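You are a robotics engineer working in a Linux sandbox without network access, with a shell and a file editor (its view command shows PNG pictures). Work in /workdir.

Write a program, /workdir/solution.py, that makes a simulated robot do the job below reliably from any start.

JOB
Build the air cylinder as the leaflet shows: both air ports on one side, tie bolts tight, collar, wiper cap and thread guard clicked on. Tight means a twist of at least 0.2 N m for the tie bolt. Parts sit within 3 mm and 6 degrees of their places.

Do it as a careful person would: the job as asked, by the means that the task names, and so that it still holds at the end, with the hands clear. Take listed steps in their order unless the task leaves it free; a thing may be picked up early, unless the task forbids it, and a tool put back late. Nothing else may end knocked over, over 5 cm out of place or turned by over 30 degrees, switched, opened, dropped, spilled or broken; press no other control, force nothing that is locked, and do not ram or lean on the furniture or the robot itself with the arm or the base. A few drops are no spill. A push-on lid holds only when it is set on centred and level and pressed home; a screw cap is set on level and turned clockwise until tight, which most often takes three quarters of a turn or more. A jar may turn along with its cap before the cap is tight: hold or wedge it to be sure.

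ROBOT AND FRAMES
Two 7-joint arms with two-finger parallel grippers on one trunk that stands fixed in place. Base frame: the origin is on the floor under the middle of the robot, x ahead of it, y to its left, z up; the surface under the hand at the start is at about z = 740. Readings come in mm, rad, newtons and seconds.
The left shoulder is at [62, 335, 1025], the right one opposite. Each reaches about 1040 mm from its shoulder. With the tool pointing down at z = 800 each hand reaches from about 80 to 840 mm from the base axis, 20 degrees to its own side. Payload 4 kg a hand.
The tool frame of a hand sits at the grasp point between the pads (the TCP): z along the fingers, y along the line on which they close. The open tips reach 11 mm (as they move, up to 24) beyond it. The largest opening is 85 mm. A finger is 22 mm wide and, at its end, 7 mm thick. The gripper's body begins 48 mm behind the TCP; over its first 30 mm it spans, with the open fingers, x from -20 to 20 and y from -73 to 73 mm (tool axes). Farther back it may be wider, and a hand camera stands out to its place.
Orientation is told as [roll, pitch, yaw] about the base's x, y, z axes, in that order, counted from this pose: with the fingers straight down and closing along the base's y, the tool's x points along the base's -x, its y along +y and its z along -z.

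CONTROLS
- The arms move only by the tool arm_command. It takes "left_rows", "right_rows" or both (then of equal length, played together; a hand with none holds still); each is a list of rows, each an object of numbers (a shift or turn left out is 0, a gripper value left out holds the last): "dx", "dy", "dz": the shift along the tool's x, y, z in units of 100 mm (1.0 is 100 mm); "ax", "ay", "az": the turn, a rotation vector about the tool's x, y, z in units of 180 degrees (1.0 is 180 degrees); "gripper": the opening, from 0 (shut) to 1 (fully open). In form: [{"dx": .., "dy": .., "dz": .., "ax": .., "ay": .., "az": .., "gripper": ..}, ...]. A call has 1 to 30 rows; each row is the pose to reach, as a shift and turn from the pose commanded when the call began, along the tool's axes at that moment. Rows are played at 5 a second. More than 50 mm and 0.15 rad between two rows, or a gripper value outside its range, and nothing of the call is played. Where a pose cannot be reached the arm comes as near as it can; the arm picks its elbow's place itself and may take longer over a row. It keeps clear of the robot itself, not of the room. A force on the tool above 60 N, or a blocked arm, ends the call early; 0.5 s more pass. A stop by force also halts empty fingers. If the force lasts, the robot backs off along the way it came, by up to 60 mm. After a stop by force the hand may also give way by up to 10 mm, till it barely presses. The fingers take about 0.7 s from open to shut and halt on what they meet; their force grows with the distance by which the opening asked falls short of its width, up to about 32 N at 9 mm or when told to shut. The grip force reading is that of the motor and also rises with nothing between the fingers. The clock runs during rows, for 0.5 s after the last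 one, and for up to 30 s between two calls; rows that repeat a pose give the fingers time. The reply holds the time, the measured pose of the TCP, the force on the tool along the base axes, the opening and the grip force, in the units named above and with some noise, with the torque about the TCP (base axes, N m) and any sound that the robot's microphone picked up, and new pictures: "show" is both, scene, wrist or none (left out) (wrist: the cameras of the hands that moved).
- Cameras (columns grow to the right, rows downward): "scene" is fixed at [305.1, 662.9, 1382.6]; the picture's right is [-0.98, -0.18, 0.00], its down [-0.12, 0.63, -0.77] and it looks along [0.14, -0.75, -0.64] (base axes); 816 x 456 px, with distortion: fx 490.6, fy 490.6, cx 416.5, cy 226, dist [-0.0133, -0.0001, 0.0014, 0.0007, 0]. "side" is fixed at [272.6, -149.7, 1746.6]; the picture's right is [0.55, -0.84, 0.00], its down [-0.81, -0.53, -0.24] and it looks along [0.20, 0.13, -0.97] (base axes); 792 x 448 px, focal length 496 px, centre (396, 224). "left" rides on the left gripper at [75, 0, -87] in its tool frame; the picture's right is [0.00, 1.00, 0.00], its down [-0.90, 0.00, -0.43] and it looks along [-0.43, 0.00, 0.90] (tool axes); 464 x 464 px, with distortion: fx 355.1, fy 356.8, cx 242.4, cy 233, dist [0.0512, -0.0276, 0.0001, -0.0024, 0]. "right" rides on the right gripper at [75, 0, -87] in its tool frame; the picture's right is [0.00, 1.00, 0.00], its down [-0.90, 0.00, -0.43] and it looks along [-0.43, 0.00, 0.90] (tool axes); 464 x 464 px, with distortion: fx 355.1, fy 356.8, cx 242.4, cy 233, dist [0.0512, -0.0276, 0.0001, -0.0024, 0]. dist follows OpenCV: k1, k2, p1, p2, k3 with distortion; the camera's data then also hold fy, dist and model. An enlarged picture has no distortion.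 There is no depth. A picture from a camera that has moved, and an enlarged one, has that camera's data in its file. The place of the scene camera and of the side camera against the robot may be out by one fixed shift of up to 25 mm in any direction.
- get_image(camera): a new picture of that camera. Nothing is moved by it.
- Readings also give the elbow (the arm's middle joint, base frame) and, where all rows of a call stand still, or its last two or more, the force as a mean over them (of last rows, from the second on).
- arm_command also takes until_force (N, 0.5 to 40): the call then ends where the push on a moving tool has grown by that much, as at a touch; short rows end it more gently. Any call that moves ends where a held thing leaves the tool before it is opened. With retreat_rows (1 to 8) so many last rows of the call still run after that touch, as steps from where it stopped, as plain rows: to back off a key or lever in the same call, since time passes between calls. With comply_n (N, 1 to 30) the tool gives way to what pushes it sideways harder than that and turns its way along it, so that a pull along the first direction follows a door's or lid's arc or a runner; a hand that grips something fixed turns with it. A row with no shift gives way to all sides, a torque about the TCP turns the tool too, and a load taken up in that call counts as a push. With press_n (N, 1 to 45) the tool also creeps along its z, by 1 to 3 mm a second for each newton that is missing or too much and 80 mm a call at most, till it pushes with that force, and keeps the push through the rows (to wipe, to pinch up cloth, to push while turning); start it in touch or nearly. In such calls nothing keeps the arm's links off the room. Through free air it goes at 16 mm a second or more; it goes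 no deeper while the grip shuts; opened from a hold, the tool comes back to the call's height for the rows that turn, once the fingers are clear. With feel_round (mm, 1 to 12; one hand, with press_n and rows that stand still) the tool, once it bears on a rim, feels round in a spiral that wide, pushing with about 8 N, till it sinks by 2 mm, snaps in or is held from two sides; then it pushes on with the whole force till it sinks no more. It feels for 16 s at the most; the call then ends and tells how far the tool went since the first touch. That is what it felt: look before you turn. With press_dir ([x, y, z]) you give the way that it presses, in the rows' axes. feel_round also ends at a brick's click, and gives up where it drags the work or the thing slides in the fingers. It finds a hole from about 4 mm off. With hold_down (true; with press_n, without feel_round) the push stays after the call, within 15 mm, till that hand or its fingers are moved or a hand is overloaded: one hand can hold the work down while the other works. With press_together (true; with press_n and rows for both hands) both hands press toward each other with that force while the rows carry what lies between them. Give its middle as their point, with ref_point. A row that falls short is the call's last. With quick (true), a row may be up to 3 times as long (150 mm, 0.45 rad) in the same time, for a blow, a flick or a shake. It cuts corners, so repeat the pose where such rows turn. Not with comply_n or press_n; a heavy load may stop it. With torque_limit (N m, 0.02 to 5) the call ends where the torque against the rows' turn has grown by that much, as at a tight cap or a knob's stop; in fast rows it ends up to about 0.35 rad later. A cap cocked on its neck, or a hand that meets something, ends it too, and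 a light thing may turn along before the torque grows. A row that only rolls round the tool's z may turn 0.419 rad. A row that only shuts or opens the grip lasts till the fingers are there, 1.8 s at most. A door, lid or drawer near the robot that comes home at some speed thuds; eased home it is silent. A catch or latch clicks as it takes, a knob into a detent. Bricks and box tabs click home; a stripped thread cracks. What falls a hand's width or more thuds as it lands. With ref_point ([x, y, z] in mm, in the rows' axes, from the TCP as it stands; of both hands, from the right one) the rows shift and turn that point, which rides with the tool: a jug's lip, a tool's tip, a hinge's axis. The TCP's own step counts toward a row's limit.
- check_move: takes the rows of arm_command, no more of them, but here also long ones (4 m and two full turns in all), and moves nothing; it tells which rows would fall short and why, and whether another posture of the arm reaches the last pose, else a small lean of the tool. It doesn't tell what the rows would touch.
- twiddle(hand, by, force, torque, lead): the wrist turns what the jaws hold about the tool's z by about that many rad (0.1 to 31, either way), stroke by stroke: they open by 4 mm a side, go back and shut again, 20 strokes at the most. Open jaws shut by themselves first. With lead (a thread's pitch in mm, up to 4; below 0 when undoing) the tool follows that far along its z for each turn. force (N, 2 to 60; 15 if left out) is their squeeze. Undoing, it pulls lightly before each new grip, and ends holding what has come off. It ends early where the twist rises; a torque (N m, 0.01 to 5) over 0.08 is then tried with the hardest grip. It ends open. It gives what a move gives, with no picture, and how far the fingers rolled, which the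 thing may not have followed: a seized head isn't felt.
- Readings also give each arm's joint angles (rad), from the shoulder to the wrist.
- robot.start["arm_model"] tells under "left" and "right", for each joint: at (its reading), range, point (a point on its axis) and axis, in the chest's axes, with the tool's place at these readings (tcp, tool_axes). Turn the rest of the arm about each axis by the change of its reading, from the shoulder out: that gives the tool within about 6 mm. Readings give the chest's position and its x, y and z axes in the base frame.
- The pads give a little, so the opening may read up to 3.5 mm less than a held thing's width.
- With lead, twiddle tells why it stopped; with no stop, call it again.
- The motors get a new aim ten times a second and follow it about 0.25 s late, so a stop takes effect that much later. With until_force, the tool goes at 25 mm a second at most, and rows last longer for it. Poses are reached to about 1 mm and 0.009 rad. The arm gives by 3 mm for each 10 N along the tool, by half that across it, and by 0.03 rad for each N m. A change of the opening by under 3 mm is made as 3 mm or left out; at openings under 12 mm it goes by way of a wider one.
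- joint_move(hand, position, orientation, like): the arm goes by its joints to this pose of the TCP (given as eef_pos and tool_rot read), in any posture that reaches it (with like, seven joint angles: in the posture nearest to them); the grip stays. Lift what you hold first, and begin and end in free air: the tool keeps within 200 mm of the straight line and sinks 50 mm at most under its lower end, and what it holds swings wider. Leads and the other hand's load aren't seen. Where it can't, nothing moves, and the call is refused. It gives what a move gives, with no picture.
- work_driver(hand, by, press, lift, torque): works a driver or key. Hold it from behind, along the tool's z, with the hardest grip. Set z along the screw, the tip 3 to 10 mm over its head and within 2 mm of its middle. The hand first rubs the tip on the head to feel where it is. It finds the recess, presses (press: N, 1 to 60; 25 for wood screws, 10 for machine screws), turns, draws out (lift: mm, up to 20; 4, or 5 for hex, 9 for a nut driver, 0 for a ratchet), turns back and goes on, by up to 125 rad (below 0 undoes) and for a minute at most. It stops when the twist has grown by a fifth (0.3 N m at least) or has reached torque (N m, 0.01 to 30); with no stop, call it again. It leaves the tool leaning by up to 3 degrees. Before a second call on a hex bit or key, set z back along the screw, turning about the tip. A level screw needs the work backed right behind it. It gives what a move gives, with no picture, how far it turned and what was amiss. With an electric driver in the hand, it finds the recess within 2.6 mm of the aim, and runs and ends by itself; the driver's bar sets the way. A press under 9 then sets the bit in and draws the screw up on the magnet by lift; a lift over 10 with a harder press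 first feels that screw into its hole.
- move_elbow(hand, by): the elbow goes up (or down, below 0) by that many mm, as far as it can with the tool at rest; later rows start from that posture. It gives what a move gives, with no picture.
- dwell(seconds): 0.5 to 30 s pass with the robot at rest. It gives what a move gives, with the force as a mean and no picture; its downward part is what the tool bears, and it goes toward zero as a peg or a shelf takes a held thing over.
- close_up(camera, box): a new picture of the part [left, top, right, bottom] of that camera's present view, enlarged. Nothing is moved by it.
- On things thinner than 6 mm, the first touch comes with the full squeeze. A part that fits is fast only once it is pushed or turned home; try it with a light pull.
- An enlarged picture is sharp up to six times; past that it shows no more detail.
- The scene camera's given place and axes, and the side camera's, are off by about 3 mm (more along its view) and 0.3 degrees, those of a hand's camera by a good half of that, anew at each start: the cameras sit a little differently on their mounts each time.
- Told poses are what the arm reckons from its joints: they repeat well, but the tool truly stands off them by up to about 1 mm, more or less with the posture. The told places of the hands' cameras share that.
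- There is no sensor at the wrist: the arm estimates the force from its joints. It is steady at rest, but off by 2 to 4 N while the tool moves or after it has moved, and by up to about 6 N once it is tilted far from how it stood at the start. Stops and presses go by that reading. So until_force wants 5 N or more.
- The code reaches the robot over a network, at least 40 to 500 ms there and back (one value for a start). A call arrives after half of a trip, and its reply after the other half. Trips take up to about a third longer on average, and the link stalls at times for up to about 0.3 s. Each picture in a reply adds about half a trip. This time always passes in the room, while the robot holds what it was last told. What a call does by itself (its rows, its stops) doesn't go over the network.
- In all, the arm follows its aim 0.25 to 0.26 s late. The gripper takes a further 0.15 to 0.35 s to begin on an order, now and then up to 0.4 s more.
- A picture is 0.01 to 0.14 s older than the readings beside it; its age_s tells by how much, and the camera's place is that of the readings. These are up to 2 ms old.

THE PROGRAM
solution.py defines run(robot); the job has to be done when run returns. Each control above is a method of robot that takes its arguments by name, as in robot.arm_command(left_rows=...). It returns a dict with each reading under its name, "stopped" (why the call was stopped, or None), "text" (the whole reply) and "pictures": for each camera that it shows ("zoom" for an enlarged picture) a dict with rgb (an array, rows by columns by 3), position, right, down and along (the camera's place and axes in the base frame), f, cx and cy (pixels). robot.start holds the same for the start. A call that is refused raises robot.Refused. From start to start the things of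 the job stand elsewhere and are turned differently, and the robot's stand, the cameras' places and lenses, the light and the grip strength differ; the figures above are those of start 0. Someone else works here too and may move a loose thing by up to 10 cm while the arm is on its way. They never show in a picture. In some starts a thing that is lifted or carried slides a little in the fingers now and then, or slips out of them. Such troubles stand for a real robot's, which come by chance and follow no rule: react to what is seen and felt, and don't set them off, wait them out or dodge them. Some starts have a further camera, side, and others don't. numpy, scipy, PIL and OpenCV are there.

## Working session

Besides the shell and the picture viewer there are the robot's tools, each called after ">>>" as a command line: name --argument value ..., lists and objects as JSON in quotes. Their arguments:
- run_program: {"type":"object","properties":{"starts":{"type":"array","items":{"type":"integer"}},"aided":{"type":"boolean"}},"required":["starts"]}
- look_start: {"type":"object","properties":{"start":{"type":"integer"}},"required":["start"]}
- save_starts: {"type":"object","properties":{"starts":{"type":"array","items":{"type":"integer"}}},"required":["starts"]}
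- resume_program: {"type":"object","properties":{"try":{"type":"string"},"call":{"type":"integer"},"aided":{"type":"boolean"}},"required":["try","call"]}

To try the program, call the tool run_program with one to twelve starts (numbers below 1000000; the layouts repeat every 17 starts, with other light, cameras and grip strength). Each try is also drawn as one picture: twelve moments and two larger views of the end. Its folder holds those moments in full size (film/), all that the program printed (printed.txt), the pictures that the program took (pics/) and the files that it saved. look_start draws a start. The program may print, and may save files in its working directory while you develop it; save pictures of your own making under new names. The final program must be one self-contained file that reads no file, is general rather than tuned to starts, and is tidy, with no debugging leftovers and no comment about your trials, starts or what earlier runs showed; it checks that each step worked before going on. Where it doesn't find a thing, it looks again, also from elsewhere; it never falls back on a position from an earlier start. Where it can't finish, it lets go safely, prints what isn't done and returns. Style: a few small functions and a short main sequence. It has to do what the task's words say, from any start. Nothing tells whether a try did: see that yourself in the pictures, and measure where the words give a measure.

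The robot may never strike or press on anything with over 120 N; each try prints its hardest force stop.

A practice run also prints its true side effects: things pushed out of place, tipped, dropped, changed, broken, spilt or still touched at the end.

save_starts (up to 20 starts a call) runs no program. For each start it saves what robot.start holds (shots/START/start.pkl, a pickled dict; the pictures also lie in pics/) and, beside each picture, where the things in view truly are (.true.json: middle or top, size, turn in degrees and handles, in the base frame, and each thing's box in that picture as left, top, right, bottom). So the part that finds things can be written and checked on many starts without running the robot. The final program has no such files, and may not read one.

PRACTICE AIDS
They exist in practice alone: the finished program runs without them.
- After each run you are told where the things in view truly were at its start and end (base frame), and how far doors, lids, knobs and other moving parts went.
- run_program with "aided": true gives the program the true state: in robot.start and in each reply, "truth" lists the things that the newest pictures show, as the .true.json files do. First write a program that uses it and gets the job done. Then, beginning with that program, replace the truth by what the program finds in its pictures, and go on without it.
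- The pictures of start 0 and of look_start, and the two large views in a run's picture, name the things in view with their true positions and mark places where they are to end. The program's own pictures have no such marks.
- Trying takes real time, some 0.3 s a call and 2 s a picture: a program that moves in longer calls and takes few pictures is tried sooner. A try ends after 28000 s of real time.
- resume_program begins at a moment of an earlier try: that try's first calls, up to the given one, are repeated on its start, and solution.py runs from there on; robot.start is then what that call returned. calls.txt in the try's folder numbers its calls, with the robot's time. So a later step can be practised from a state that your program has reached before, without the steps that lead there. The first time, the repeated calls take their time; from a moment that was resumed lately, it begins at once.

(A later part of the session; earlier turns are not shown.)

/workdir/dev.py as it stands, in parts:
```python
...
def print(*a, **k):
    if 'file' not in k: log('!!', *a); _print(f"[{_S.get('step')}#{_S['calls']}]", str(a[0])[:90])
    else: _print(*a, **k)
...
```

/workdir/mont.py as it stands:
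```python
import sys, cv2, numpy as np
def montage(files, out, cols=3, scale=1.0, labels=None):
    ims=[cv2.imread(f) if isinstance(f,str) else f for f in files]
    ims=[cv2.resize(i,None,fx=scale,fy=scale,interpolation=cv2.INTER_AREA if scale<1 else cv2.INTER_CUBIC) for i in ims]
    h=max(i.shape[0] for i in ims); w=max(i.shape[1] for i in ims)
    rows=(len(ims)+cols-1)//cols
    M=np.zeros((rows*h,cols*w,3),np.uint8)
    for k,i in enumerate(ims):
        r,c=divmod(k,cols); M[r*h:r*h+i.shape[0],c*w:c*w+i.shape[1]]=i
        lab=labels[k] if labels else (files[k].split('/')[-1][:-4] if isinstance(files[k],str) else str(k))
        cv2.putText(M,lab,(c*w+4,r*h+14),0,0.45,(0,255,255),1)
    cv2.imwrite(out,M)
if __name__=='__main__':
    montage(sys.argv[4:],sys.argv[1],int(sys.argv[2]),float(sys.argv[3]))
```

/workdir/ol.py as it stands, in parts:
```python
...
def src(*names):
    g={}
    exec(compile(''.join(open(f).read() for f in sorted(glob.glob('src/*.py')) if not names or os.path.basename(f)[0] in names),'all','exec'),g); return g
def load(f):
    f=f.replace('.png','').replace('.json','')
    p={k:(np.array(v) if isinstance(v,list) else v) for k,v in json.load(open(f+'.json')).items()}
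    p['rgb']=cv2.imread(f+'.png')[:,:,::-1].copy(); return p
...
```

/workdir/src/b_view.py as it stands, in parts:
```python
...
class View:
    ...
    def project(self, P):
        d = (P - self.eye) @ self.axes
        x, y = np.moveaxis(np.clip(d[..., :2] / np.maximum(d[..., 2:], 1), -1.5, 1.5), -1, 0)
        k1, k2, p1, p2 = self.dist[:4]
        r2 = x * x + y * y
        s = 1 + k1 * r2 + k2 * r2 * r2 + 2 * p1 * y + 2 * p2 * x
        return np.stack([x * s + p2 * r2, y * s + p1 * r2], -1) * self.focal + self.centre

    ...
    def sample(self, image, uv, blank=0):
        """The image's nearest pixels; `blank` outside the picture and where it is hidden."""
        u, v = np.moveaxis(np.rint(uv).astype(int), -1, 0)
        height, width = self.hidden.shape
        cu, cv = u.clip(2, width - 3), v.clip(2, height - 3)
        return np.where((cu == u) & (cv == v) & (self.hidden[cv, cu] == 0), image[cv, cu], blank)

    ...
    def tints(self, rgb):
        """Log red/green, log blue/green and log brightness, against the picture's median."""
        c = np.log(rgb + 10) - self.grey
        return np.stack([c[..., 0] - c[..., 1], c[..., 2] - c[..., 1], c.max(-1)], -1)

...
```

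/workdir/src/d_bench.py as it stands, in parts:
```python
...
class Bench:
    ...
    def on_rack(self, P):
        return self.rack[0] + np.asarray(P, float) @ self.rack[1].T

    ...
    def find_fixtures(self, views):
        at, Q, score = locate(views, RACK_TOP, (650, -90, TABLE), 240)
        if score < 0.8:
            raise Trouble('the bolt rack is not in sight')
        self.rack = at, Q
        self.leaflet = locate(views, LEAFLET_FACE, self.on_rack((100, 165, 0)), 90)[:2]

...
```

```bash
cd /workdir && cat src/h_job.py; cat ed.py; cat x15.py; cat se.py
```

```text
# ---------------------------------------------------------------- the job

# The steps of the leaflet: each part, and where it sits above the underside of the base.
STACK = (('barrel seal', 34), ('bumper ring', 40), ('piston rod', 24.5), ('piston seal', 53.7), ('guide ring', 63),
         ('magnet ring', 73), ('piston seal', 81), ('piston disc', 89.7), ('collar', 98), ('barrel', 38),
         ('stepped seal', 128), ('head', 131))
TOP = (('guide bush', 152), ('wiper cap', 169), ('thread guard', 185))
CROSSWISE = (0, 2, 1, 3)  # the corners of the head, in the order in which their bolts are worked on
BOLT_START = 30           # the height of a bolt's tip where its thread takes
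RUN_DOWN = 33.5           # how far a bolt turns until it is about to bear on the head
TIGHT = 0.32              # N m
ATTEMPTS = 10


def seat(bench, name, height, corner=None):
    """The pose that a part is to have on the cylinder."""
    anchor = bench.anchor()
    place = np.zeros(3) if corner is None else rz(corner * np.pi / 2) @ HOLE
    return Part(name, np.append(anchor.point(place)[:2], bench.base.at[2] + height), anchor.Q)


def seated(part, goal, tolerance=1):
    twist = abs(heading(part.Q @ goal.Q.T)) if part.shape.plate else 0
    return max(abs(part.at[2] - goal.at[2]) / 3, gap(part.at, goal.at) / 5, tilt(part.Q) / 0.08, twist / 0.022) < tolerance


def over_seat(view, home):
    """The pose at or above its seat in which the view shows a part best, and the score.

    A short part may hang askew, and a wide ring may also have slid off the axis and dipped into what is below.
    """
    def settle(guesses, reach):
        part = max((judge(view, guess, reach) for guess in guesses), key=lambda t: t[0])[1]
        at, Q, _ = view.fit(part.gauge, part.at, part.Q, 1, (0.4, 0.4, 2, 0.03, 0.03, 0.03))
        sunk = home.at[2] - at[2] + part.shape.radius * tilt(Q)
        score, part = judge(view, Part(home.name, at, Q), 0)
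        return score * (sunk < 2.5 + slack or tilt(Q) < 0.08), part

    slack = 12 if RECIPES[home.name].inside else 0
    found = [settle([home.raised(h) for h in np.arange(-9, 48, 1.5)], 0.7)]
    if found[0][0] < (0.4 if slack else 0.25) and home.shape.height < 20:
        askew = product(range(-6, 10, 3) if slack else range(0, 44, 3), range(0, slack + 1, 4), SPINS[::3], (0.15, 0.3))
        found.append(settle([Part(home.name, home.at + rz(a) @ [-off, 0, h + slope * home.shape.radius], rz(a) @ ry(slope))
                             for h, off, a, slope in askew], 2.5))
    return max(found, key=lambda t: t[0])


def mistaken(view, part, score, below):
    """Whether what is taken for a ring of the piston is rather the one below, which that ring would cover."""
    covers = RECIPES[part.name].free and abs(part.shape.radius - below.shape.radius) < 2
    return covers and part.at[2] < below.at[2] + below.shape.face[2] + 7 and judge(view, below, 1.5)[0] > score


def inspect(cell, goal):
    """Looks for a part on the cylinder, from a second side unless it is seen in the pose that `goal()` gives."""
    face, yaws, found = goal().shape.face[2] * UP, SPINS, [(0.3 if goal().gauge is KNOB else 0.18, None)]
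    for _ in range(2):
        arm = view_cylinder(cell, cell.arms, goal().at + face + 10 * UP, yaws)
        home = goal()
        view = arm.zoom(np.vstack([home.showpiece(), home.raised(45).showpiece()]), 6)
        score, part = over_seat(view.hide(cell.bench.in_front_of(None, (home.at + face)[2] + 2)), home)
        score *= not mistaken(view, part, score, cell.bench.built[-1])
        found.append((score * (1.3 if seated(part, home) else 1), part))
        if score > found[0][0] and seated(part, home):
            break
        yaws = yaws[np.cos(yaws - heading(arm.R @ DOWN)) < 0.4]
    return max(found, key=lambda t: t[0])[1]


def trace(cell, goal):
    """Looks for a part on the cylinder, and all the way up the rod if it is one that may jam there."""
    snug = 0 < goal().shape.profile[:, 0].min() < 9
    for lift in np.arange(0, cell.bench.summit() - goal().at[2], 50) if snug else [0]:
        part = inspect(cell, lambda: goal().raised(lift))
        if part:
            return part
    return None


def gather(arm, tips):
    """Closes the fingers round the barrel seal, with their tips kept at one point, which pushes it onto the axis."""
    start, R = arm.aim
    arm.move(tips - tip(OPEN) * R[:, 2], step=3, touch=6)
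    for opening in range(OPEN - 4, 52, -4):
        arm.move(tips - tip(opening) * R[:, 2], opening=opening)
    arm.grip(70)
    arm.move(start, step=8)


def press_home(cell, part, home, force):
    """Pushes a part down with the tips of the fingers, which straddle the rod; one of them meets its high side."""
    opening, top = 2 * part.shape.face[0] + 2.3, part.shape.height
    above, wide = part.at[2] - home.at[2] + 20, OPEN if part.name == 'barrel seal' else opening + 11
    hand, spins = cloud(wide, opening), np.array([rz(a) for a in SPINS])
    relief, options = cell.bench.relief(cell.bench.flush_with(part)), []
    for arm, lean in product(cell.arms, (0, 0.3, -0.3, 0.56, -0.56, 0.7, -0.7)):
        R = spins @ tool(0, lean)
        at = home.at + top * UP - R @ [11 * np.sign(lean), 0, tip(opening)]
        costs = effort(arm, relief, at, R, hand, above) + cell.change_over(arm) + 40 * abs(spins[..., 0] @ part.Q[:, 2])
        options.append((costs.min(), arm, at[costs.argmin()], R[costs.argmin()]))
    cost, arm, at, R = min(options, key=lambda t: t[0])
    if np.isfinite(cost):
        cell.travel(arm, at + above * UP, R, wide)
        if part.name == 'barrel seal':
            gather(arm, at + tip(opening) * R[:, 2] - (top - 1.5) * UP)
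        arm.grip(opening)
        arm.move(at - 3 * UP, step=3, touch=6)
        arm.press(force)
        arm.rise(15)
        arm.grip(opening + 11)


def best_plan(cell, parts, goal, entry):
    """The plan for that one of the parts which is best brought to the goal, and the part. A fallen one comes first."""
    options = [(plan_carry(cell, part, goal, entry, RECIPES[part.name]), part) for part in parts]
    return min(options, key=lambda t: t[0].cost + 12 * t[1].upright)


def fetch(cell, goal, astray=None):
    """Carries a loose part to the cylinder; by way of the table if it has fallen over, or if one arm can't.

    `astray` is a part that sits badly on the cylinder, and is to be set on anew.
    """
    bench, name, entry = cell.bench, goal().name, cell.bench.summit()
    if not astray and name in bench.missing():
        raise Trouble(f'a {name} is not found')
    seen = astray and astray.shape.colour is not METAL and examine(cell, name, astray.middle)[1]
    if seen and np.linalg.norm(seen.middle - astray.middle) < 12:
        astray = seen
    for detours_left in (2, 1, 0):
        plan, part = best_plan(cell, [astray] if astray else [p for p in bench.loose if p.name == name], goal(), entry)
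        bar = plan.cost + 8 if not part.upright and name != 'tie bolt' else plan.cost - 6
        if astray and plan.cost < 8 or bar < 2 or not detours_left:
            break
        detour, spot = plan_aside(cell, part)
        if detour.cost + 12 * (not spot or not spot.upright) >= bar:
            break
        set_aside(cell, part, detour, spot)
        astray = None
    if plan.arm is None:
        if part.shape.reversible and tilt(part.Q) > 1.3:
            part.at, part.Q = part.reversed()
        raise Trouble(f'no arm can bring the {name} to the cylinder')
    if cell.witness is not plan.arm:
        view_cylinder(cell, [plan.arm], bench.anchor().point([0, 0, 40]))
    pick(cell, part, plan)
    put(cell, plan, goal, entry)


def reject(cell, part):
    """Takes a part off that sits in its place but does not click, and notes that it is upside down."""
    plan, spot = plan_aside(cell, part)
    if plan.arm is None:
        raise Trouble(f'no arm can take the {part.name} off')
    set_aside(cell, part, plan, spot)
    spot.at, spot.Q = spot.reversed()


def mount(cell, attempt, name, height, corner=None):
    """Sets one part in its place and checks that it sits there."""
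    def goal():
        return seat(cell.bench, name, height, corner)

    def clicked():
        return RECIPES[name].clicks and any('snap' in arm.sounds for arm in cell.arms)

    def home(part, tolerance=1):
        return seated(part, goal(), tolerance) and (clicked() or not RECIPES[name].clicks)

    part = trace(cell, goal) if attempt else None
    if not clicked() and (part is None or attempt % 2 == 0 and not home(part)):
        if attempt and part is None:
            retrieve(cell, name)
        if part and part.shape.reversible and seated(part, goal()):
            reject(cell, part)
            part = None
        fetch(cell, goal, part)
        part = inspect(cell, goal)
    if part and name != 'tie bolt' and not home(part, 0.55 if RECIPES[name].inside else 1):
        press_home(cell, part, goal(), min(CLICK + 3 * attempt, 40))
        part = inspect(cell, goal)
    if part is None:
        raise Trouble(f'the {name} is not seen on the cylinder')
    if not home(part):
        raise Trouble(f'the {name} is not home')
    cell.bench.built.append(Part(name, goal().at, rz(heading(part.Q))))
    for arm in cell.arms:
        arm.sounds = ''


def screw(cell, bolt, angle):
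    """Turns a bolt clockwise by `angle`, or until it is tight. Returns how far it went and whether it is tight."""
    grasp, spins = upright_grasp('tie bolt', 0, 151, 24.8), np.array([rz(a) for a in SPINS])
    at, R = tool_pose(grasp, bolt, spins)
    relief = cell.bench.relief([bolt] + cell.bench.flush_with(bolt))
    costs = np.array([effort(arm, relief, at, R, cloud(38, 24.6), 30) + cell.change_over(arm)
                      + arm.strain(at, rz(1.3) @ R) + arm.strain(at, rz(-1.3) @ R) for arm in cell.arms])
    i, k = np.unravel_index(costs.argmin(), costs.shape)
    arm = cell.arms[i]
    cell.travel(arm, at[k] + 30 * UP, R[k], 38)
    locate_cylinder(cell, arm)
    knob = tool_pose(grasp, bolt)[0]
    if arm.move(knob, step=4, touch=6) and arm.at[2] > knob[2] + 2.5:
        raise arm.mishap('the fingers do not get down round the knob')
    turned, stopped = 0, ''
    while angle - turned > 0.2 and not stopped:
        reply = cell.robot.twiddle(hand=arm.hand, by=float(min(angle - turned, 31)), force=25, torque=TIGHT, lead=1)
        turned, stopped = turned + reply['fingers rolled'], arm.read(reply)
        bolt.at = bolt.at - reply['fingers rolled'] / (2 * np.pi) * UP
    arm.rise(25)
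    return turned, 'torque' in stopped


def tighten(cell, attempt):
    """Runs the bolts down, then goes round them crosswise until none of them gives any more."""
    bolts = [part for part in cell.bench.built if part.name == 'tie bolt']
    for bolt in bolts:
        left = RUN_DOWN - (cell.bench.base.at[2] + BOLT_START - bolt.at[2]) * 2 * np.pi
        if left > 1:
            screw(cell, bolt, left)
    for _ in range(8):
        results = [screw(cell, bolt, 2.5) for bolt in bolts]
        if all(tight and turned < 1 for turned, tight in results):
            return
    raise Trouble('the bolts do not get tight')


def get_ready(cell, attempt):
    """Finds the parts, calibrates the cameras, and brings the base within reach of both arms if it is far off."""
    for arm in cell.arms:
        arm.read(cell.robot.move_elbow(hand=arm.hand, by=100))
    survey(cell, attempt)
    for name in cell.bench.missing() * bool(cell.bench.built):
        retrieve(cell, name)
    if cell.bench.missing():
        raise Trouble('not found: ' + ', '.join(cell.bench.missing()))
    for arm in cell.arms[::-1]:
        if not arm.correction.any():
            calibrate(cell, arm)
    base = cell.bench.base
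    if remoteness(cell, base.at) > 80:
        plan, spot = plan_aside(cell, base)
        if plan.arm and remoteness(cell, spot.at) < remoteness(cell, base.at) - 50:
            set_aside(cell, base, plan, spot)


def persist(cell, task, *args):
    """Carries out a task. After a trouble it empties the hand, looks the bench over, and tries again."""
    for attempt in range(ATTEMPTS):
        try:
            put_back(cell)
            if attempt and task is not get_ready:
                survey(cell, attempt - 1)
            return task(cell, attempt, *args)
        except cell.faults as fault:
            print(f'Trouble: {fault}')
    raise Trouble('it went wrong too often')


def leave(cell):
    """Lets go of whatever is held, and takes the hands clear."""
    for step in (put_back, set_down, Cell.park):
        try:
            step(cell)
        except cell.faults as fault:
            print(f'Trouble: {fault}')


def run(robot):
    cell = Cell(robot)
    steps = [('find the parts', get_ready)]
    steps += [(f'mount the {name}', mount, name, height) for name, height in STACK]
    steps += [(f'set in tie bolt {k + 1}', mount, 'tie bolt', BOLT_START, corner) for k, corner in enumerate(CROSSWISE)]
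    steps += [('tighten the tie bolts', tighten)]
    steps += [(f'mount the {name}', mount, name, height) for name, height in TOP]
    try:
        while steps:
            persist(cell, *steps[0][1:])
            steps.pop(0)
        print('The cylinder is assembled.')
    except Trouble:
        print('Not done: ' + '; '.join(step[0] for step in steps))
    finally:
        leave(cell)
def sub(p,a,b,n=1):
    s=open(p).read(); assert a in s,(p,a); open(p,'w').write(s.replace(a,b) if n==0 else s.replace(a,b,n))
def between(p,a,b,new):
    s=open(p).read(); i=s.index(a); j=s.index(b,i) if b else len(s); open(p,'w').write(s[:i]+new+s[j:])
A_,B_,C_,D_,E_,F_,G_,H_=['/workdir/src/'+n for n in ('a_geometry.py','b_view.py','c_find.py','d_bench.py','e_arm.py','f_plan.py','g_moves.py','h_job.py')]

# experiment: drop some parts while the hand moves
_jump = Arm.jump
def _jump2(self, at, R, joints, splits=2):
    if 'drops' not in _S:
        _S['rng'] = np.random.default_rng(int(abs(self.robot.start['left_eef_pos'] @ np.array([1e3, 1e2, 10]))) + SEED)
        pool = [1, 2, 3, 4, 5, 6, 7, 8, 9, 10, 11, 12, 13, 15, 18, 19, 20]
        _S['drops'] = set(_S['rng'].choice(pool, NDROP, replace=False).tolist()); log('DROPS', sorted(_S['drops']))
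    if self.load and _S['step'] in _S['drops'] and splits == 2:
        _S['drops'].remove(_S['step']); k = float(np.clip(_S['rng'].uniform(-0.1, 0.7), 0, 1))
        j = self.joints + k * (joints - self.joints); p, Q = (x[0] for x in self.poses(j[None]))
        if k > 0: _jump(self, p, Q, j)
        load, recipe = self.load, RECIPES[self.load.name]; log('!! DROP', load.name, f'k {k:.2f}', self.held().at); _print('DROP', load.name, round(k, 2), self.held().at.round())
        p, Q = self.aim; way = unit((at - p) * [1, 1, 0]) * _S['rng'].uniform(10, 28); spin = _S['rng'].uniform(-0.06, 0.06)
        opening = self.release - 3 if recipe.inside else self.release if recipe.squeeze else min(recipe.width + 3, OPEN)
        self.load = None; self.play([(p + way * i, rz(spin * i) @ Q) for i in (1, 2, 3, 4, 5, 5, 5)], opening); self.play([self.aim] * 4, recipe.squeeze); self.load = load
    return _jump(self, at, R, joints, splits)
Arm.jump = _jump2
NDROP, SEED = 5, 1
# show exams: se.py run_start:call ...
import sys,ol,pickle,cv2,numpy as np,glob
from mont import montage
g=ol.src()
def exams(spec):
    a=spec.split(':'); d=glob.glob('runs/'+a[0].replace('_','_*')+'*')[0]
    for e in pickle.load(open(d+'/dev.pkl','rb'))['exams'] or []:
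        if len(a)==1 or int(a[1])<=e['call']<=int(a[-1]):
            vs=[]
            for told,eye,axes,grey,hand in e['views']:
                v=g['View'](told); v.eye,v.axes,v.grey=eye,axes,grey; v.hand=np.unpackbits(hand)[:v.hidden.size].reshape(v.hidden.shape).copy(); v.hidden=v.hand.copy(); vs.append(v)
            b=g['Bench'](); b.rack,b.leaflet=e['bench'][:2]; b.loose,b.built=[[g['Part'](*t) for t in L] for L in e['bench'][2:]]
            yield a[0],e,vs,b
if __name__=='__main__':
    ims,labs=[],[]
    for spec in sys.argv[1:]:
        for r,e,vs,b in exams(spec):
            for v in vs:
                im=ol.draw(v,[(g['SHAPES'][e['name']],*e['part'],(0,255,0))] if e['part'] else [],1.0)
                if e['part']:
                    u=v.project(g['Part'](e['name'],*e['part']).middle).astype(int); h=int(v.focal[0]/v.depth(e['part'][0])*max(60,g['SHAPES'][e['name']].height*.7)); u=np.clip(u,h,len(im)-h)
                    if 2*h<len(im): im=cv2.resize(im[u[1]-h:u[1]+h,u[0]-h:u[0]+h],im.shape[:2])
                ims.append(im); labs.append(f"{r} #{e['call']} {e['name']} {e['score']:.2f}")
    n=len(ims); montage(ims,'m1.png',3 if n<=6 else 6,0.75 if n<=6 else 0.55,labs); print(n)
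```

```bash
cd /workdir && cat ol.py | head -80; cat sv.py; ls runs | tail -40
```

```text
# offline helpers
import json,glob,os,time,numpy as np,cv2
from mont import montage
from lay import truth
np.set_printoptions(precision=2,suppress=True,linewidth=200)
def src(*names):
    g={}
    exec(compile(''.join(open(f).read() for f in sorted(glob.glob('src/*.py')) if not names or os.path.basename(f)[0] in names),'all','exec'),g); return g
def load(f):
    f=f.replace('.png','').replace('.json','')
    p={k:(np.array(v) if isinstance(v,list) else v) for k,v in json.load(open(f+'.json')).items()}
    p['rgb']=cv2.imread(f+'.png')[:,:,::-1].copy(); return p
def surveys():
    for d in sorted(glob.glob('runs/025_*')+glob.glob('runs/026_*')):
        s=int(d.split('start')[1]); yield s,[load(f) for f in sorted(glob.glob(d+'/pics/*.png')) if '/000_' not in f]
NAMES={'cylinder base':'base','cylinder barrel':'barrel','cylinder head':'head'}
def true_parts(s):
    out=[]
    for t in truth(s%17):
        n=NAMES.get(t['name'],t['name']); c=np.array([*t['centre'][:2],t['foot_top_z'][0]],float); a=np.radians(t['yaw'])
        if n in('base','head'):
            out.append((n,c,a,t))
        else: out.append((n,c,a,t))
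    return out
def draw(v,items,s=1.5):
    im=cv2.resize(v.told['rgb'][:,:,::-1],None,fx=s,fy=s,interpolation=cv2.INTER_CUBIC)
    for S,c,Q,col in items:
        P,uv,n=v.outline(S,np.array(c,float),Q)
        for u in uv: cv2.circle(im,tuple(np.round(((u+0.5)*s-0.5)*8).astype(int)),7,col,-1,cv2.LINE_AA,3)
    return im
def all_surveys():
    seen=set()
    for d in sorted(glob.glob('runs/0[2-9]*')+glob.glob('runs/[1-9]*')):
        s=int(d.split('start')[1])
        if s<17 or s in seen or int(d[5:8])<25: continue
        fs=sorted([f for f in glob.glob(d+'/pics/*.png') if '/000_' not in f],key=lambda f:int(f.split('/')[-1].split('_')[0]))[:6]
        if len(fs)==6 and not any('zoom' in f or 'scene' in f for f in fs): seen.add(s); yield s,fs
# survey pictures after a call: sv.py run_start call
import sys,glob,cv2
from mont import montage
ims,labs=[],[]
for spec in sys.argv[1:]:
    r,c=spec.split(':'); d='runs/'+r.replace('_','_start')
    fs=sorted([f for f in glob.glob(d+'/pics/*.png') if 'zoom' not in f and int(f.split('/')[-1].split('_')[0])>=int(c)],key=lambda f:int(f.split('/')[-1].split('_')[0]))[:6]
    ims+=[cv2.imread(f) for f in fs]; labs+=[r+' '+f.split('/')[-1] for f in fs]
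montage(ims,'m1.png',3 if len(ims)<=6 else 4,1.0 if len(ims)<=6 else 0.85,labs)
060_start120
060_start121
060_start122
060_start123
060_start124
060_start125
060_start126
060_start127
060_start128
060_start129
060_start130
060_start131
061_start126
061_start131
061_start132
061_start133
061_start134
061_start135
061_start136
061_start137
061_start138
061_start139
061_start140
061_start141
062_start200
062_start201
062_start203
062_start205
063_start200
063_start201
063_start202
063_start203
063_start204
063_start205
063_start206
063_start207
063_start208
063_start209
063_start210
063_start211
```

View /workdir/start0/pics/000_scene.png

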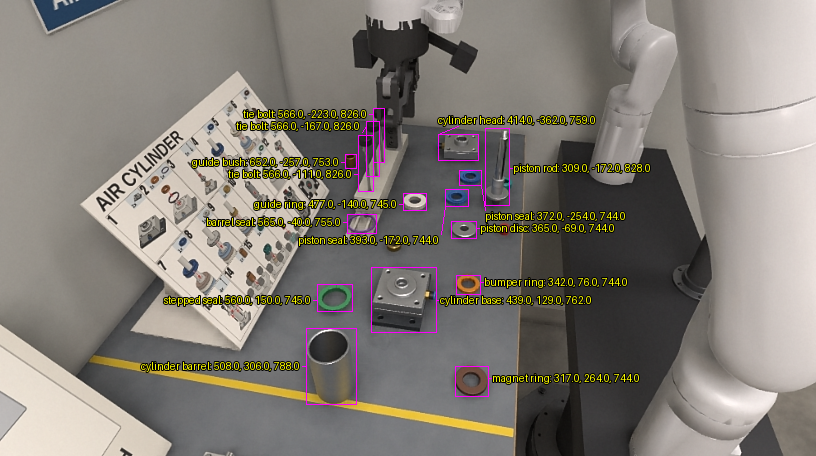

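```bash
cd /workdir && cat dev.py | head -90; cat > t40.py <<'E'
import ol,glob,numpy as np,cv2,pickle
g=ol.src()
for d in sorted(glob.glob('runs/061_*')+glob.glob('runs/063_*')):
    fs=sorted([f for f in glob.glob(d+'/pics/*.png') if '/000_' not in f and 'zoom' not in f],key=lambda f:int(f.split('/')[-1].split('_')[0]))[:6]
    vs=[g['View'](ol.load(f)) for f in fs]
    b=g['Bench'](); b.find_fixtures(vs)
    out=[]
    for v in vs[:2]:
        x,y=np.meshgrid(np.arange(-330,340,2.),np.arange(300,460,1.))
        P=b.on_rack(np.dstack([x,y,0*x])); uv=v.project(P)
        t=v.tints(v.soft); m=((t[...,1]<-0.45)&(t[...,0]>0)&(t[...,0]<0.35)).astype(np.uint8)
        M=v.sample(m,uv,0)>0
        prof=M.mean(1); k=np.where(prof>0.5*prof.max())[0]
        cols=np.where(M[k].mean(0)>0.5)[0]
        out.append((y[k,0].min(),y[k,0].max(),round(prof.max(),2),x[0,cols].min(),x[0,cols].max(), np.median(v.tints(v.soft)[tuple(np.rint(uv[M]).astype(int).T[::-1])],0).round(2)))
    print(d,b.rack[0].round(),round(g['heading'](b.rack[1]),3),out)
E
python3 t40.py
```

```text
# ================= development only
import time as _time, pickle as _pickle, base64 as _b64, traceback as _tb, os as _os
np.set_printoptions(precision=2, suppress=True, linewidth=250)
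_LOG = open('log.txt', 'w'); _S = dict(calls=0, t=0, depth=0)
def log(*a): print(*a, file=_LOG, flush=True)
def _deg(Q): return np.degrees([-Q[1, 2], Q[0, 2], heading(Q)]).round(1)
class _Robot:
    def __init__(s, r): s.r = r; s.start = r.start; s.Refused = r.Refused
    def __getattr__(s, name):
        def call(**kw):
            _S['calls'] += 1
            try: r = getattr(s.r, name)(**kw)
            except s.r.Refused as e:
                log(f"  #{_S['calls']} {name} REFUSED {e}"); raise
            _S.setdefault('replies', {})[_S['calls']] = (name, {k: ({c: {x: y for x, y in p.items() if x != 'rgb'} for c, p in v.items()} if k == 'pictures' else v) for k, v in r.items()})
            _S['t'] = r.get('t', _S['t']); h = kw.get('hand') or kw.get('camera') or ('left' if 'left_rows' in kw else 'right')
            if name in ('close_up', 'get_image'): log(f"  #{_S['calls']} {name} {h}")
            else:
                extra = ' '.join(f'{k}={kw[k]}' for k in ('until_force', 'press_n', 'by') if k in kw)
                log(f"  #{_S['calls']} {name[:5]} {h[0]} t{r['t']} n{len(kw.get(h + '_rows', []))} {extra} p{r[h + '_eef_pos']} F{r[h + '_force']} w{r[h + '_width']}",
                    *([f"rolled {r['fingers rolled']}"] if 'fingers rolled' in r else []), *(['STOP ' + r['stopped'][:70]] if r['stopped'] else []), *([f"HEARD {r['heard']}"] if r.get('heard') else []))
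            return r
        return call
_read = Arm.read
def _read2(self, reply, aim=None):
    old = getattr(self, 'aim', None)
    try: return _read(self, reply, aim)
    finally:
        if aim and old and not reply['stopped']: _S.setdefault('errs', []).append((np.linalg.norm(aim[0] - old[0]), *(self.at - aim[0]), *Rotation.from_matrix(self.R @ aim[1].T).as_rotvec()))
        if 'short' in reply['text'] or 'not reach' in reply['text']: log('   TEXT', [l for l in reply['text'].split('\n') if 'short' in l])
Arm.read = _read2
_fit = View.fit
def _fit2(self, shape, at, Q, *a, **k):
    r = _fit(self, shape, at, Q, *a, **k); name = ([n for n in SHAPES if SHAPES[n] is shape] + ['tie bolt'])[0]; p = Part(name, r[0], r[1])
    try: extra = f'col {colour_match(self, p):.2f} vis {self.in_sight(p):.2f}'
    except Exception: extra = ''
    log(f"    fit {name} {r[0]} moved {r[0] - at} rot {_deg(r[1])} score {r[2]:.2f} {extra}")
    _S.setdefault('fits', []).append((_S['calls'], name, at, Q, r[0], r[1], r[2], self.eye, self.axes, self.grey, np.packbits(self.hidden)))
    return r
View.fit = _fit2
_search = View.search
def _search2(self, shape, at, Q, reach, pivot=np.inf):
    r = _search(self, shape, at, Q, reach, pivot)
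    if pivot < 1000:
        log(f'    tip search {reach} moved {r[0] - at} score {r[1]:.2f}')
        if reach < 10: _S.setdefault('fits', []).append((_S['calls'], 'tip', at, Q, r[0], Q, r[1], self.eye, self.axes, self.grey, np.packbits(self.hidden)))
    return r
View.search = _search2
def _wrap(name, show):
    f = globals()[name]
    def g(*a, **k):
        log(f'>> {name}', show(*a, **k)); r = f(*a, **k)
        if name in ('inspect',): log(f'<< {name}', r and (r.at - a[1]().at, _deg(r.Q @ a[1]().Q.T)))
        if name in ('survey',):
            log('<< survey missing', a[0].bench.missing(), 'rack', a[0].bench.rack[0], '; '.join(f'{p.name} {p.at.round()} {tilt(p.Q):.2f}' for p in a[0].bench.built + a[0].bench.loose))
        if name == 'calibrate': log('<< cal', a[1].correction)
        if name == 'measure_load': log('<< load', a[0].load.at, 'world tilt', _deg(a[0].held().Q))
        if name == 'measure_tip': log('<< tip', a[0].held().at, _S.get('last_search'))
        if name == 'screw': log('<< screw', r)
        return r
    globals()[name] = g
def _lean(plan, part): return round(float(np.arccos(-tool_pose(plan.grasp, part)[1][2, 2])), 2)
_wrap('pick', lambda c, part, plan: f'{part.name} {part.at} {plan.arm.hand} cost {plan.cost:.1f} lean {_lean(plan, part)} rise {plan.rise:.0f}')
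_wrap('put', lambda c, plan, goal, entry: f'goal {goal().at} entry {entry:.0f}')
for _n in ('inspect', 'survey', 'calibrate', 'measure_load', 'measure_tip', 'screw', 'press_home', 'set_aside'): _wrap(_n, lambda *a, **k: '')
_persist = persist
def _dump(cell):
    b = cell.bench; P = lambda L: [(p.name, p.at.tolist(), p.Q.tolist()) for p in L]
    return dict(rack=[x.tolist() for x in b.rack], leaflet=[x.tolist() for x in b.leaflet], loose=P(b.loose), built=P(b.built),
                arms=[(a.correction.tolist(), a.grey.tolist(), a.mount.tolist(), {k: a.lens[k] for k in ('f', 'cx', 'cy')}) for a in cell.arms])
def persist(cell, task, *args):
    _S['step'] = _S.get('step', -1) + 1
    if RESUME and _S['step'] < RESUME['step']: return
    if RESUME and _S['step'] == RESUME['step']:
        b = cell.bench; P = lambda L: [Part(n, np.array(a), np.array(Q)) for n, a, Q in L]
        b.rack, b.leaflet = [tuple(map(np.array, RESUME[k])) for k in ('rack', 'leaflet')]; b.loose, b.built = P(RESUME['loose']), P(RESUME['built'])
        for a, (c, g, m, l) in zip(cell.arms, RESUME['arms']): a.correction, a.grey, a.mount = np.array(c), np.array(g), np.array(m)
    log(f"==== step {_S['step']} {task.__name__} {args} call {_S['calls']} t {_S['t']} real {_time.time() - _S['t0']:.0f}")
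    if cell.bench.rack: _S.setdefault('states', {})[_S['step']] = dict(_dump(cell), step=_S['step'], call=_S['calls'])
    if _S['step'] > LAST: raise Trouble('stop')
    if task is tighten and SKIP: return
    return _persist(cell, task, *args)
_print = print
def print(*a, **k):
    if 'file' not in k: log('!!', *a); _print(f"[{_S.get('step')}#{_S['calls']}]", str(a[0])[:90])
    else: _print(*a, **k)
_run = run
_judge = judge
runs/061_start126 [ 713. -136.  740.] 0.0 [(np.float64(363.0), np.float64(371.0), np.float64(0.43), np.float64(-256.0), np.float64(22.0), array([ 0.03, -0.53,  0.43], dtype=float32)), (np.float64(361.0), np.float64(372.0), np.float64(0.85), np.float64(-294.0), np.float64(274.0), array([ 0.15, -0.76,  0.55], dtype=float32))]
runs/061_start131 [718. -87. 740.] -0.01 [(np.float64(361.0), np.float64(368.0), np.float64(0.25), np.float64(-148.0), np.float64(14.0), array([ 0.02, -0.52,  0.39], dtype=float32)), (np.float64(359.0), np.float64(369.0), np.float64(0.58), np.float64(-302.0), np.float64(82.0), array([ 0.15, -0.71,  0.61], dtype=float32))]
runs/061_start132 [666. -44. 740.] -0.01 [(np.float64(371.0), np.float64(380.0), np.float64(0.32), np.float64(-244.0), np.float64(66.0), array([ 0.05, -0.71,  0.49], dtype=float32)), (np.float64(371.0), np.float64(383.0), np.float64(0.6), np.float64(-150.0), np.float64(276.0), array([ 0.17, -0.73,  0.56], dtype=float32))]
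runs/061_start133 [566. -42. 740.] -0.01 [(np.float64(368.0), np.float64(378.0), np.float64(0.71), np.float64(-312.0), np.float64(164.0), array([ 0.07, -0.65,  0.57], dtype=float32)), (np.float64(370.0), np.float64(378.0), np.float64(0.44), np.float64(-152.0), np.float64(140.0), array([ 0.05, -0.62,  0.22], dtype=float32))]
runs/061_start134 [714. -90. 740.] 0.01 [(np.float64(367.0), np.float64(376.0), np.float64(0.4), np.float64(-246.0), np.float64(24.0), array([ 0.07, -0.61,  0.5 ], dtype=float32)), (np.float64(365.0), np.float64(377.0), np.float64(0.57), np.float64(-292.0), np.float64(112.0), array([ 0.16, -0.74,  0.62], dtype=float32))]
runs/061_start135 [666. -88. 740.] 0.0 [(np.float64(365.0), np.float64(373.0), np.float64(0.43), np.float64(-210.0), np.float64(70.0), array([ 0.04, -0.58,  0.45], dtype=float32)), (np.float64(362.0), np.float64(373.0), np.float64(0.55), np.float64(-248.0), np.float64(116.0), array([ 0.12, -0.74,  0.65], dtype=float32))]
runs/061_start136 [564. -40. 740.] 0.0 [(np.float64(365.0), np.float64(375.0), np.float64(0.62), np.float64(-308.0), np.float64(172.0), array([ 0.14, -0.66,  0.58], dtype=float32)), (np.float64(366.0), np.float64(375.0), np.float64(0.43), np.float64(-146.0), np.float64(236.0), array([ 0.11, -0.65,  0.19], dtype=float32))]
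runs/061_start137 [569. -40. 740.] 0.0 [(np.float64(366.0), np.float64(376.0), np.float64(0.61), np.float64(-308.0), np.float64(104.0), array([ 0.11, -0.61,  0.6 ], dtype=float32)), (np.float64(366.0), np.float64(374.0), np.float64(0.37), np.float64(-150.0), np.float64(88.0), array([ 0.09, -0.58,  0.31], dtype=float32))]
runs/061_start138 [668. -40. 740.] -0.01 [(np.float64(365.0), np.float64(375.0), np.float64(0.48), np.float64(-316.0), np.float64(64.0), array([ 0.14, -0.71,  0.63], dtype=float32)), (np.float64(367.0), np.float64(376.0), np.float64(0.41), np.float64(-254.0), np.float64(76.0), array([ 0.09, -0.62,  0.44], dtype=float32))]
runs/061_start139 [ 665. -140.  740.] 0.0 [(np.float64(365.0), np.float64(375.0), np.float64(0.55), np.float64(-308.0), np.float64(72.0), array([ 0.11, -0.69,  0.55], dtype=float32)), (np.float64(365.0), np.float64(375.0), np.float64(0.79), np.float64(-250.0), np.float64(256.0), array([ 0.14, -0.69,  0.51], dtype=float32))]
runs/061_start140 [566. -39. 740.] 0.0 [(np.float64(367.0), np.float64(377.0), np.float64(0.61), np.float64(-310.0), np.float64(122.0), array([ 0.11, -0.64,  0.6 ], dtype=float32)), (np.float64(368.0), np.float64(377.0), np.float64(0.4), np.float64(-148.0), np.float64(118.0), array([ 0.09, -0.61,  0.17], dtype=float32))]
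runs/061_start141 [713. -90. 740.] 0.0 [(np.float64(366.0), np.float64(376.0), np.float64(0.38), np.float64(-206.0), np.float64(24.0), array([ 0.04, -0.68,  0.48], dtype=float32)), (np.float64(365.0), np.float64(377.0), np.float64(0.85), np.float64(-294.0), np.float64(272.0), array([ 0.16, -0.76,  0.64], dtype=float32))]
runs/063_start200 [666. -40. 740.] 0.0 [(np.float64(366.0), np.float64(375.0), np.float64(0.3), np.float64(-218.0), np.float64(66.0), array([ 0.09, -0.64,  0.49], dtype=float32)), (np.float64(365.0), np.float64(376.0), np.float64(0.64), np.float64(-156.0), np.float64(288.0), array([ 0.17, -0.74,  0.56], dtype=float32))]
runs/063_start201 [568. -42. 740.] 0.0 [(np.float64(367.0), np.float64(376.0), np.float64(0.71), np.float64(-308.0), np.float64(166.0), array([ 0.06, -0.61,  0.55], dtype=float32)), (np.float64(367.0), np.float64(376.0), np.float64(0.46), np.float64(-150.0), np.float64(146.0), array([ 0.09, -0.6 ,  0.25], dtype=float32))]
runs/063_start202 [716. -92. 740.] 0.0 [(np.float64(366.0), np.float64(376.0), np.float64(0.42), np.float64(-276.0), np.float64(18.0), array([ 0.1 , -0.64,  0.54], dtype=float32)), (np.float64(365.0), np.float64(375.0), np.float64(0.6), np.float64(-298.0), np.float64(104.0), array([ 0.17, -0.74,  0.64], dtype=float32))]
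runs/063_start203 [668. -88. 740.] 0.0 [(np.float64(365.0), np.float64(374.0), np.float64(0.52), np.float64(-276.0), np.float64(66.0), array([ 0.1 , -0.61,  0.54], dtype=float32)), (np.float64(364.0), np.float64(375.0), np.float64(0.55), np.float64(-250.0), np.float64(116.0), array([ 0.17, -0.74,  0.65], dtype=float32))]
runs/063_start204 [568. -44. 740.] 0.0 [(np.float64(366.0), np.float64(375.0), np.float64(0.55), np.float64(-272.0), np.float64(168.0), array([ 0.11, -0.62,  0.56], dtype=float32)), (np.float64(366.0), np.float64(375.0), np.float64(0.4), np.float64(-150.0), np.float64(236.0), array([ 0.09, -0.61,  0.29], dtype=float32))]
runs/063_start205 [564. -38. 740.] 0.0 [(np.float64(362.0), np.float64(372.0), np.float64(0.65), np.float64(-308.0), np.float64(114.0), array([ 0.13, -0.65,  0.63], dtype=float32)), (np.float64(364.0), np.float64(373.0), np.float64(0.37), np.float64(-148.0), np.float64(92.0), array([ 0.1 , -0.6 ,  0.29], dtype=float32))]
runs/063_start206 [666. -42. 740.] 0.0 [(np.float64(367.0), np.float64(375.0), np.float64(0.27), np.float64(-206.0), np.float64(66.0), array([ 0.07, -0.54,  0.48], dtype=float32)), (np.float64(367.0), np.float64(376.0), np.float64(0.41), np.float64(-248.0), np.float64(84.0), array([ 0.12, -0.63,  0.49], dtype=float32))]
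runs/063_start207 [ 666. -141.  740.] 0.0 [(np.float64(367.0), np.float64(376.0), np.float64(0.28), np.float64(-108.0), np.float64(68.0), array([ 0.02, -0.56,  0.35], dtype=float32)), (np.float64(366.0), np.float64(377.0), np.float64(0.8), np.float64(-250.0), np.float64(242.0), array([ 0.14, -0.76,  0.56], dtype=float32))]
runs/063_start208 [566. -40. 740.] 0.0 [(np.float64(366.0), np.float64(376.0), np.float64(0.61), np.float64(-308.0), np.float64(120.0), array([ 0.13, -0.66,  0.62], dtype=float32)), (np.float64(366.0), np.float64(375.0), np.float64(0.39), np.float64(-146.0), np.float64(116.0), array([ 0.11, -0.62,  0.24], dtype=float32))]
runs/063_start209 [714. -86. 740.] 0.0 [(np.float64(363.0), np.float64(370.0), np.float64(0.37), np.float64(-236.0), np.float64(20.0), array([ 0.04, -0.52,  0.45], dtype=float32)), (np.float64(361.0), np.float64(372.0), np.float64(0.85), np.float64(-296.0), np.float64(270.0), array([ 0.14, -0.72,  0.61], dtype=float32))]
runs/063_start210 [714. -39. 740.] 0.0 [(np.float64(366.0), np.float64(376.0), np.float64(0.46), np.float64(-280.0), np.float64(18.0), array([ 0.06, -0.69,  0.49], dtype=float32)), (np.float64(366.0), np.float64(375.0), np.float64(0.6), np.float64(-298.0), np.float64(166.0), array([ 0.1 , -0.6 ,  0.58], dtype=float32))]
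runs/063_start211 [ 713. -140.  740.] 0.0 [(np.float64(367.0), np.float64(377.0), np.float64(0.49), np.float64(-304.0), np.float64(20.0), array([ 0.13, -0.72,  0.58], dtype=float32)), (np.float64(368.0), np.float64(378.0), np.float64(0.85), np.float64(-298.0), np.float64(270.0), array([ 0.16, -0.72,  0.57], dtype=float32))]
```

```bash
cd /workdir && tail -n +90 dev.py; cat t36.py | head -60; grep -n "survey\|examine\|exam\|!!\|====" runs/063_start200/log.txt | cut -c1-220 | sed -n 1,70p
```

```text
_judge = judge
def judge(view, part, reach):
    r = _judge(view, part, reach)
    if reach in (0.7, 2.5) and _S.get('judged') is not None: _S['judged'].append((r[0], r[1], view))
    return r
_inspect = inspect
def inspect(cell, goal):
    _S['judged'] = []; r = _inspect(cell, goal)
    judged, _S['judged'] = _S['judged'], None
    if judged:
        s, p, v = max(judged, key=lambda t: t[0]); log(f'   judged {s:.2f} dz {p.at[2] - goal().at[2]:.1f} col {colour_match(v, p):.2f} vis {v.in_sight(p):.2f}')
        if r is None: _S.setdefault('fits', []).append((_S['calls'], p.name, goal().at, p.Q, p.at, p.Q, s, v.eye, v.axes, v.grey, np.packbits(v.hidden)))
    return r
def run(robot):
    _S['t0'] = _time.time()
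    if RESUME:
        _S['calls'] = RESUME['call']
        robot.start['pictures'] = {h: dict(RESUME['arms'][i][3], rgb=np.zeros((464, 464, 3))) for i, h in enumerate(('left', 'right'))}
    try: _run(_Robot(robot))
    except Exception:
        log(_tb.format_exc()); _print(_tb.format_exc()[-500:])
    _pickle.dump({k: _S.get(k) for k in ('fits', 'states', 'errs', 'replies', 'exams')}, open('dev.pkl', 'wb'))
    import resource; _print('MB', resource.getrusage(resource.RUSAGE_SELF).ru_maxrss // 1024, 't', _S['t'], 'real', round(_time.time() - _S['t0']), 'calls', _S['calls'])
_identify = Bench.identify
def _identify2(self, views, name, near):
    t0 = _time.time(); r = _identify(self, views, name, near)
    log(f'<< identify {name} near {np.round(near)} views {len(views)} score {r[0]:.2f}', r[1] and (r[1].middle, r[1].Q[:, 2]), f'{_time.time() - t0:.0f}s')
    P = lambda L: [(p.name, p.at, p.Q) for p in L]
    _S.setdefault('exams', []).append(dict(call=_S['calls'], name=name, near=near, score=r[0], part=r[1] and (r[1].at, r[1].Q), bench=(self.rack, self.leaflet, P(self.loose), P(self.built)),
        views=[(v.told, v.eye, v.axes, v.grey, np.packbits(v.hand)) for v in views]))
    return r
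Bench.identify = _identify2
_plan_aside = plan_aside
def plan_aside(cell, part):
    t0 = _time.time(); r = _plan_aside(cell, part)
    log(f'<< plan_aside {part.name} cost {r[0].cost:.1f}', r[1] and (r[1].at, r[1].Q[:, 2], r[0].recipe.width), f'{_time.time() - t0:.0f}s'); return r
_best_plan = best_plan
def best_plan(*a):
    t0 = _time.time(); r = _best_plan(*a); log(f'<< best_plan cost {r[0].cost:.1f} {_time.time() - t0:.0f}s'); return r
from t4 import *
def state(d,k):
    st=pickle.load(open(f'runs/{d}/dev.pkl','rb'))['states'][k]; c=Cell(FR()); b=c.bench
    P=lambda L:[Part(n,np.array(a),np.array(Q)) for n,a,Q in L]
    b.rack,b.leaflet=[tuple(map(np.array,st[x])) for x in('rack','leaflet')]; b.loose,b.built=P(st['loose']),P(st['built'])
    for a in c.arms: a.at=a.rest*1.
    return c
def lay(c,name,mid,axis):
    for p in [p for p in c.bench.loose if p.name==name][:1]: c.bench.remove(p)
    Q=along(np.array(axis,float)); p=Part(name,np.array(mid,float)-Q@SHAPES[name].middle,Q); c.bench.add(p); return p
def show(c,p):
    t=time.time(); plan,goal=plan_aside(c,p)
    if plan.arm is None: return f'NONE {time.time()-t:.0f}s',None
    R=tool_pose(plan.grasp,p)[1]
    return f'{plan.arm.hand} cost {plan.cost:.1f} w {plan.recipe.width} z {R[:,2]} -> {goal.middle} tilt {tilt(goal.Q):.2f} {time.time()-t:.0f}s',goal
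if __name__=='__main__':
  for d,mid,axis in (('061_start134',(998.8,-174.2,746.3),(-.02,0,-1)),('061_start138',(681.6,-483.7,754.4),(-.99,-.14,-.04))):
    c=state(d,19); print(c.bench.rack[0],c.bench.leaflet[0],heading(c.bench.leaflet[1])); p=lay(c,'wiper cap',mid,axis)
    for k in range(3):
        s,g=show(c,p); print(d,s)
        if g is None or tilt(g.Q)<1.3: break
        c.bench.remove(p); p=g; c.bench.add(p)
1:==== step 0 get_ready () call 0 t 0 real 0
4:>> survey 
30:<< survey missing [] rack [666.5 -40.5 740. ] base [535.  19. 740.] 0.00; tie bolt [ 665. -113.  746.] 0.00; tie bolt [ 666. -169.  746.] 0.00; tie bolt [ 666. -226.  746.] 0.00; tie bolt [ 665. -279.  746.] 0.00; bar
76:==== step 1 mount ('barrel seal', 34) call 59 t 160.1 real 135
101:!! DROP barrel seal k 0.00 [665.58 -40.14 960.34]
110:!! Trouble: the barrel seal is not seen in the fingers
118:>> survey 
142:<< survey missing [] rack [666.5 -40.5 740. ] base [536.  20. 740.] 0.00; tie bolt [ 667. -112.  746.] 0.00; tie bolt [ 667. -168.  746.] 0.00; tie bolt [ 667. -224.  746.] 0.00; tie bolt [ 667. -279.  746.] 0.00; st
210:==== step 2 mount ('bumper ring', 40) call 157 t 422.8 real 251
247:==== step 3 mount ('piston rod', 24.5) call 180 t 488.2 real 284
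268:!! DROP piston rod k 0.66 [663.07 -61.94 961.3 ]
273:!! Trouble: the piston rod slipped out of the fingers
274:>> survey 
297:<< survey missing ['piston rod'] rack [666.5 -40.5 740. ] base [536.  20. 740.] 0.00; barrel seal [536.  20. 774.] 0.00; bumper ring [536.  20. 780.] 0.00; tie bolt [ 667. -112.  746.] 0.00; tie bolt [ 667. -168.  74
397:==== step 4 mount ('piston seal', 53.7) call 290 t 770.7 real 444
444:==== step 5 mount ('guide ring', 63) call 323 t 850.1 real 484
497:==== step 6 mount ('magnet ring', 73) call 361 t 943.8 real 532
547:==== step 7 mount ('piston seal', 81) call 396 t 1035.8 real 580
589:==== step 8 mount ('piston disc', 89.7) call 424 t 1106.8 real 620
639:==== step 9 mount ('collar', 98) call 459 t 1182.6 real 655
655:!! DROP collar k 0.57 [521.31 -43.84 960.33]
660:!! Trouble: the collar slipped out of the fingers
661:>> survey 
684:<< survey missing ['collar'] rack [666.5 -40.5 740. ] base [536.  20. 740.] 0.00; barrel seal [536.  20. 774.] 0.00; bumper ring [536.  20. 780.] 0.00; piston rod [536.  20. 764.] 0.00; piston seal [536.  20. 794.] 0
846:!! Trouble: the collar is not where it was
847:>> survey 
871:<< survey missing [] rack [666.5 -40.5 740. ] base [536.  20. 740.] 0.00; barrel seal [536.  20. 774.] 0.00; bumper ring [536.  20. 780.] 0.00; piston rod [536.  20. 764.] 0.00; piston seal [536.  20. 794.] 0.00; gui
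1010:!! Trouble: the collar is not where it was
1011:>> survey 
1035:<< survey missing [] rack [666.5 -40.5 740. ] base [536.  20. 740.] 0.00; barrel seal [536.  20. 774.] 0.00; bumper ring [536.  20. 780.] 0.00; piston rod [536.  20. 764.] 0.00; piston seal [536.  20. 794.] 0.00; gu
1206:!! Trouble: the fingers missed the collar
1207:>> survey 
1231:<< survey missing [] rack [666.5 -40.5 740. ] base [536.  20. 740.] 0.00; barrel seal [536.  20. 774.] 0.00; bumper ring [536.  20. 780.] 0.00; piston rod [536.  20. 764.] 0.00; piston seal [536.  20. 794.] 0.00; gu
1397:!! Trouble: the fingers missed the collar
1398:>> survey 
1422:<< survey missing [] rack [666.5 -40.5 740. ] base [536.  20. 740.] 0.00; barrel seal [536.  20. 774.] 0.00; bumper ring [536.  20. 780.] 0.00; piston rod [536.  20. 764.] 0.00; piston seal [536.  20. 794.] 0.00; gu
1521:!! Trouble: the collar is not where it was
1522:>> survey 
1546:<< survey missing [] rack [666.5 -40.5 740. ] base [536.  20. 740.] 0.00; barrel seal [536.  20. 774.] 0.00; bumper ring [536.  20. 780.] 0.00; piston rod [536.  20. 764.] 0.00; piston seal [536.  20. 794.] 0.00; gu
1720:!! Trouble: the fingers missed the collar
1721:>> survey 
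1745:<< survey missing [] rack [666.5 -40.5 740. ] base [536.  20. 740.] 0.00; barrel seal [536.  20. 774.] 0.00; bumper ring [536.  20. 780.] 0.00; piston rod [536.  20. 764.] 0.00; piston seal [536.  20. 794.] 0.00; gu
1843:!! Trouble: the collar is not where it was
1844:>> survey 
1868:<< survey missing [] rack [666.5 -40.5 740. ] base [536.  20. 740.] 0.00; barrel seal [536.  20. 774.] 0.00; bumper ring [536.  20. 780.] 0.00; piston rod [536.  20. 764.] 0.00; piston seal [536.  20. 794.] 0.00; gu
2007:!! Trouble: the collar is not where it was
2008:>> survey 
2032:<< survey missing [] rack [666.5 -40.5 740. ] base [536.  20. 740.] 0.00; barrel seal [536.  20. 774.] 0.00; bumper ring [536.  20. 780.] 0.00; piston rod [536.  20. 764.] 0.00; piston seal [536.  20. 794.] 0.00; gu
2122:!! Trouble: the collar is not where it was
2123:!! Not done: mount the collar; mount the barrel; mount the stepped seal; mount the head; set in tie bolt 1; set in tie bolt 2; set in tie bolt 3; set in tie bolt 4; tighten the tie bolts; mount the guide bush; mount
```

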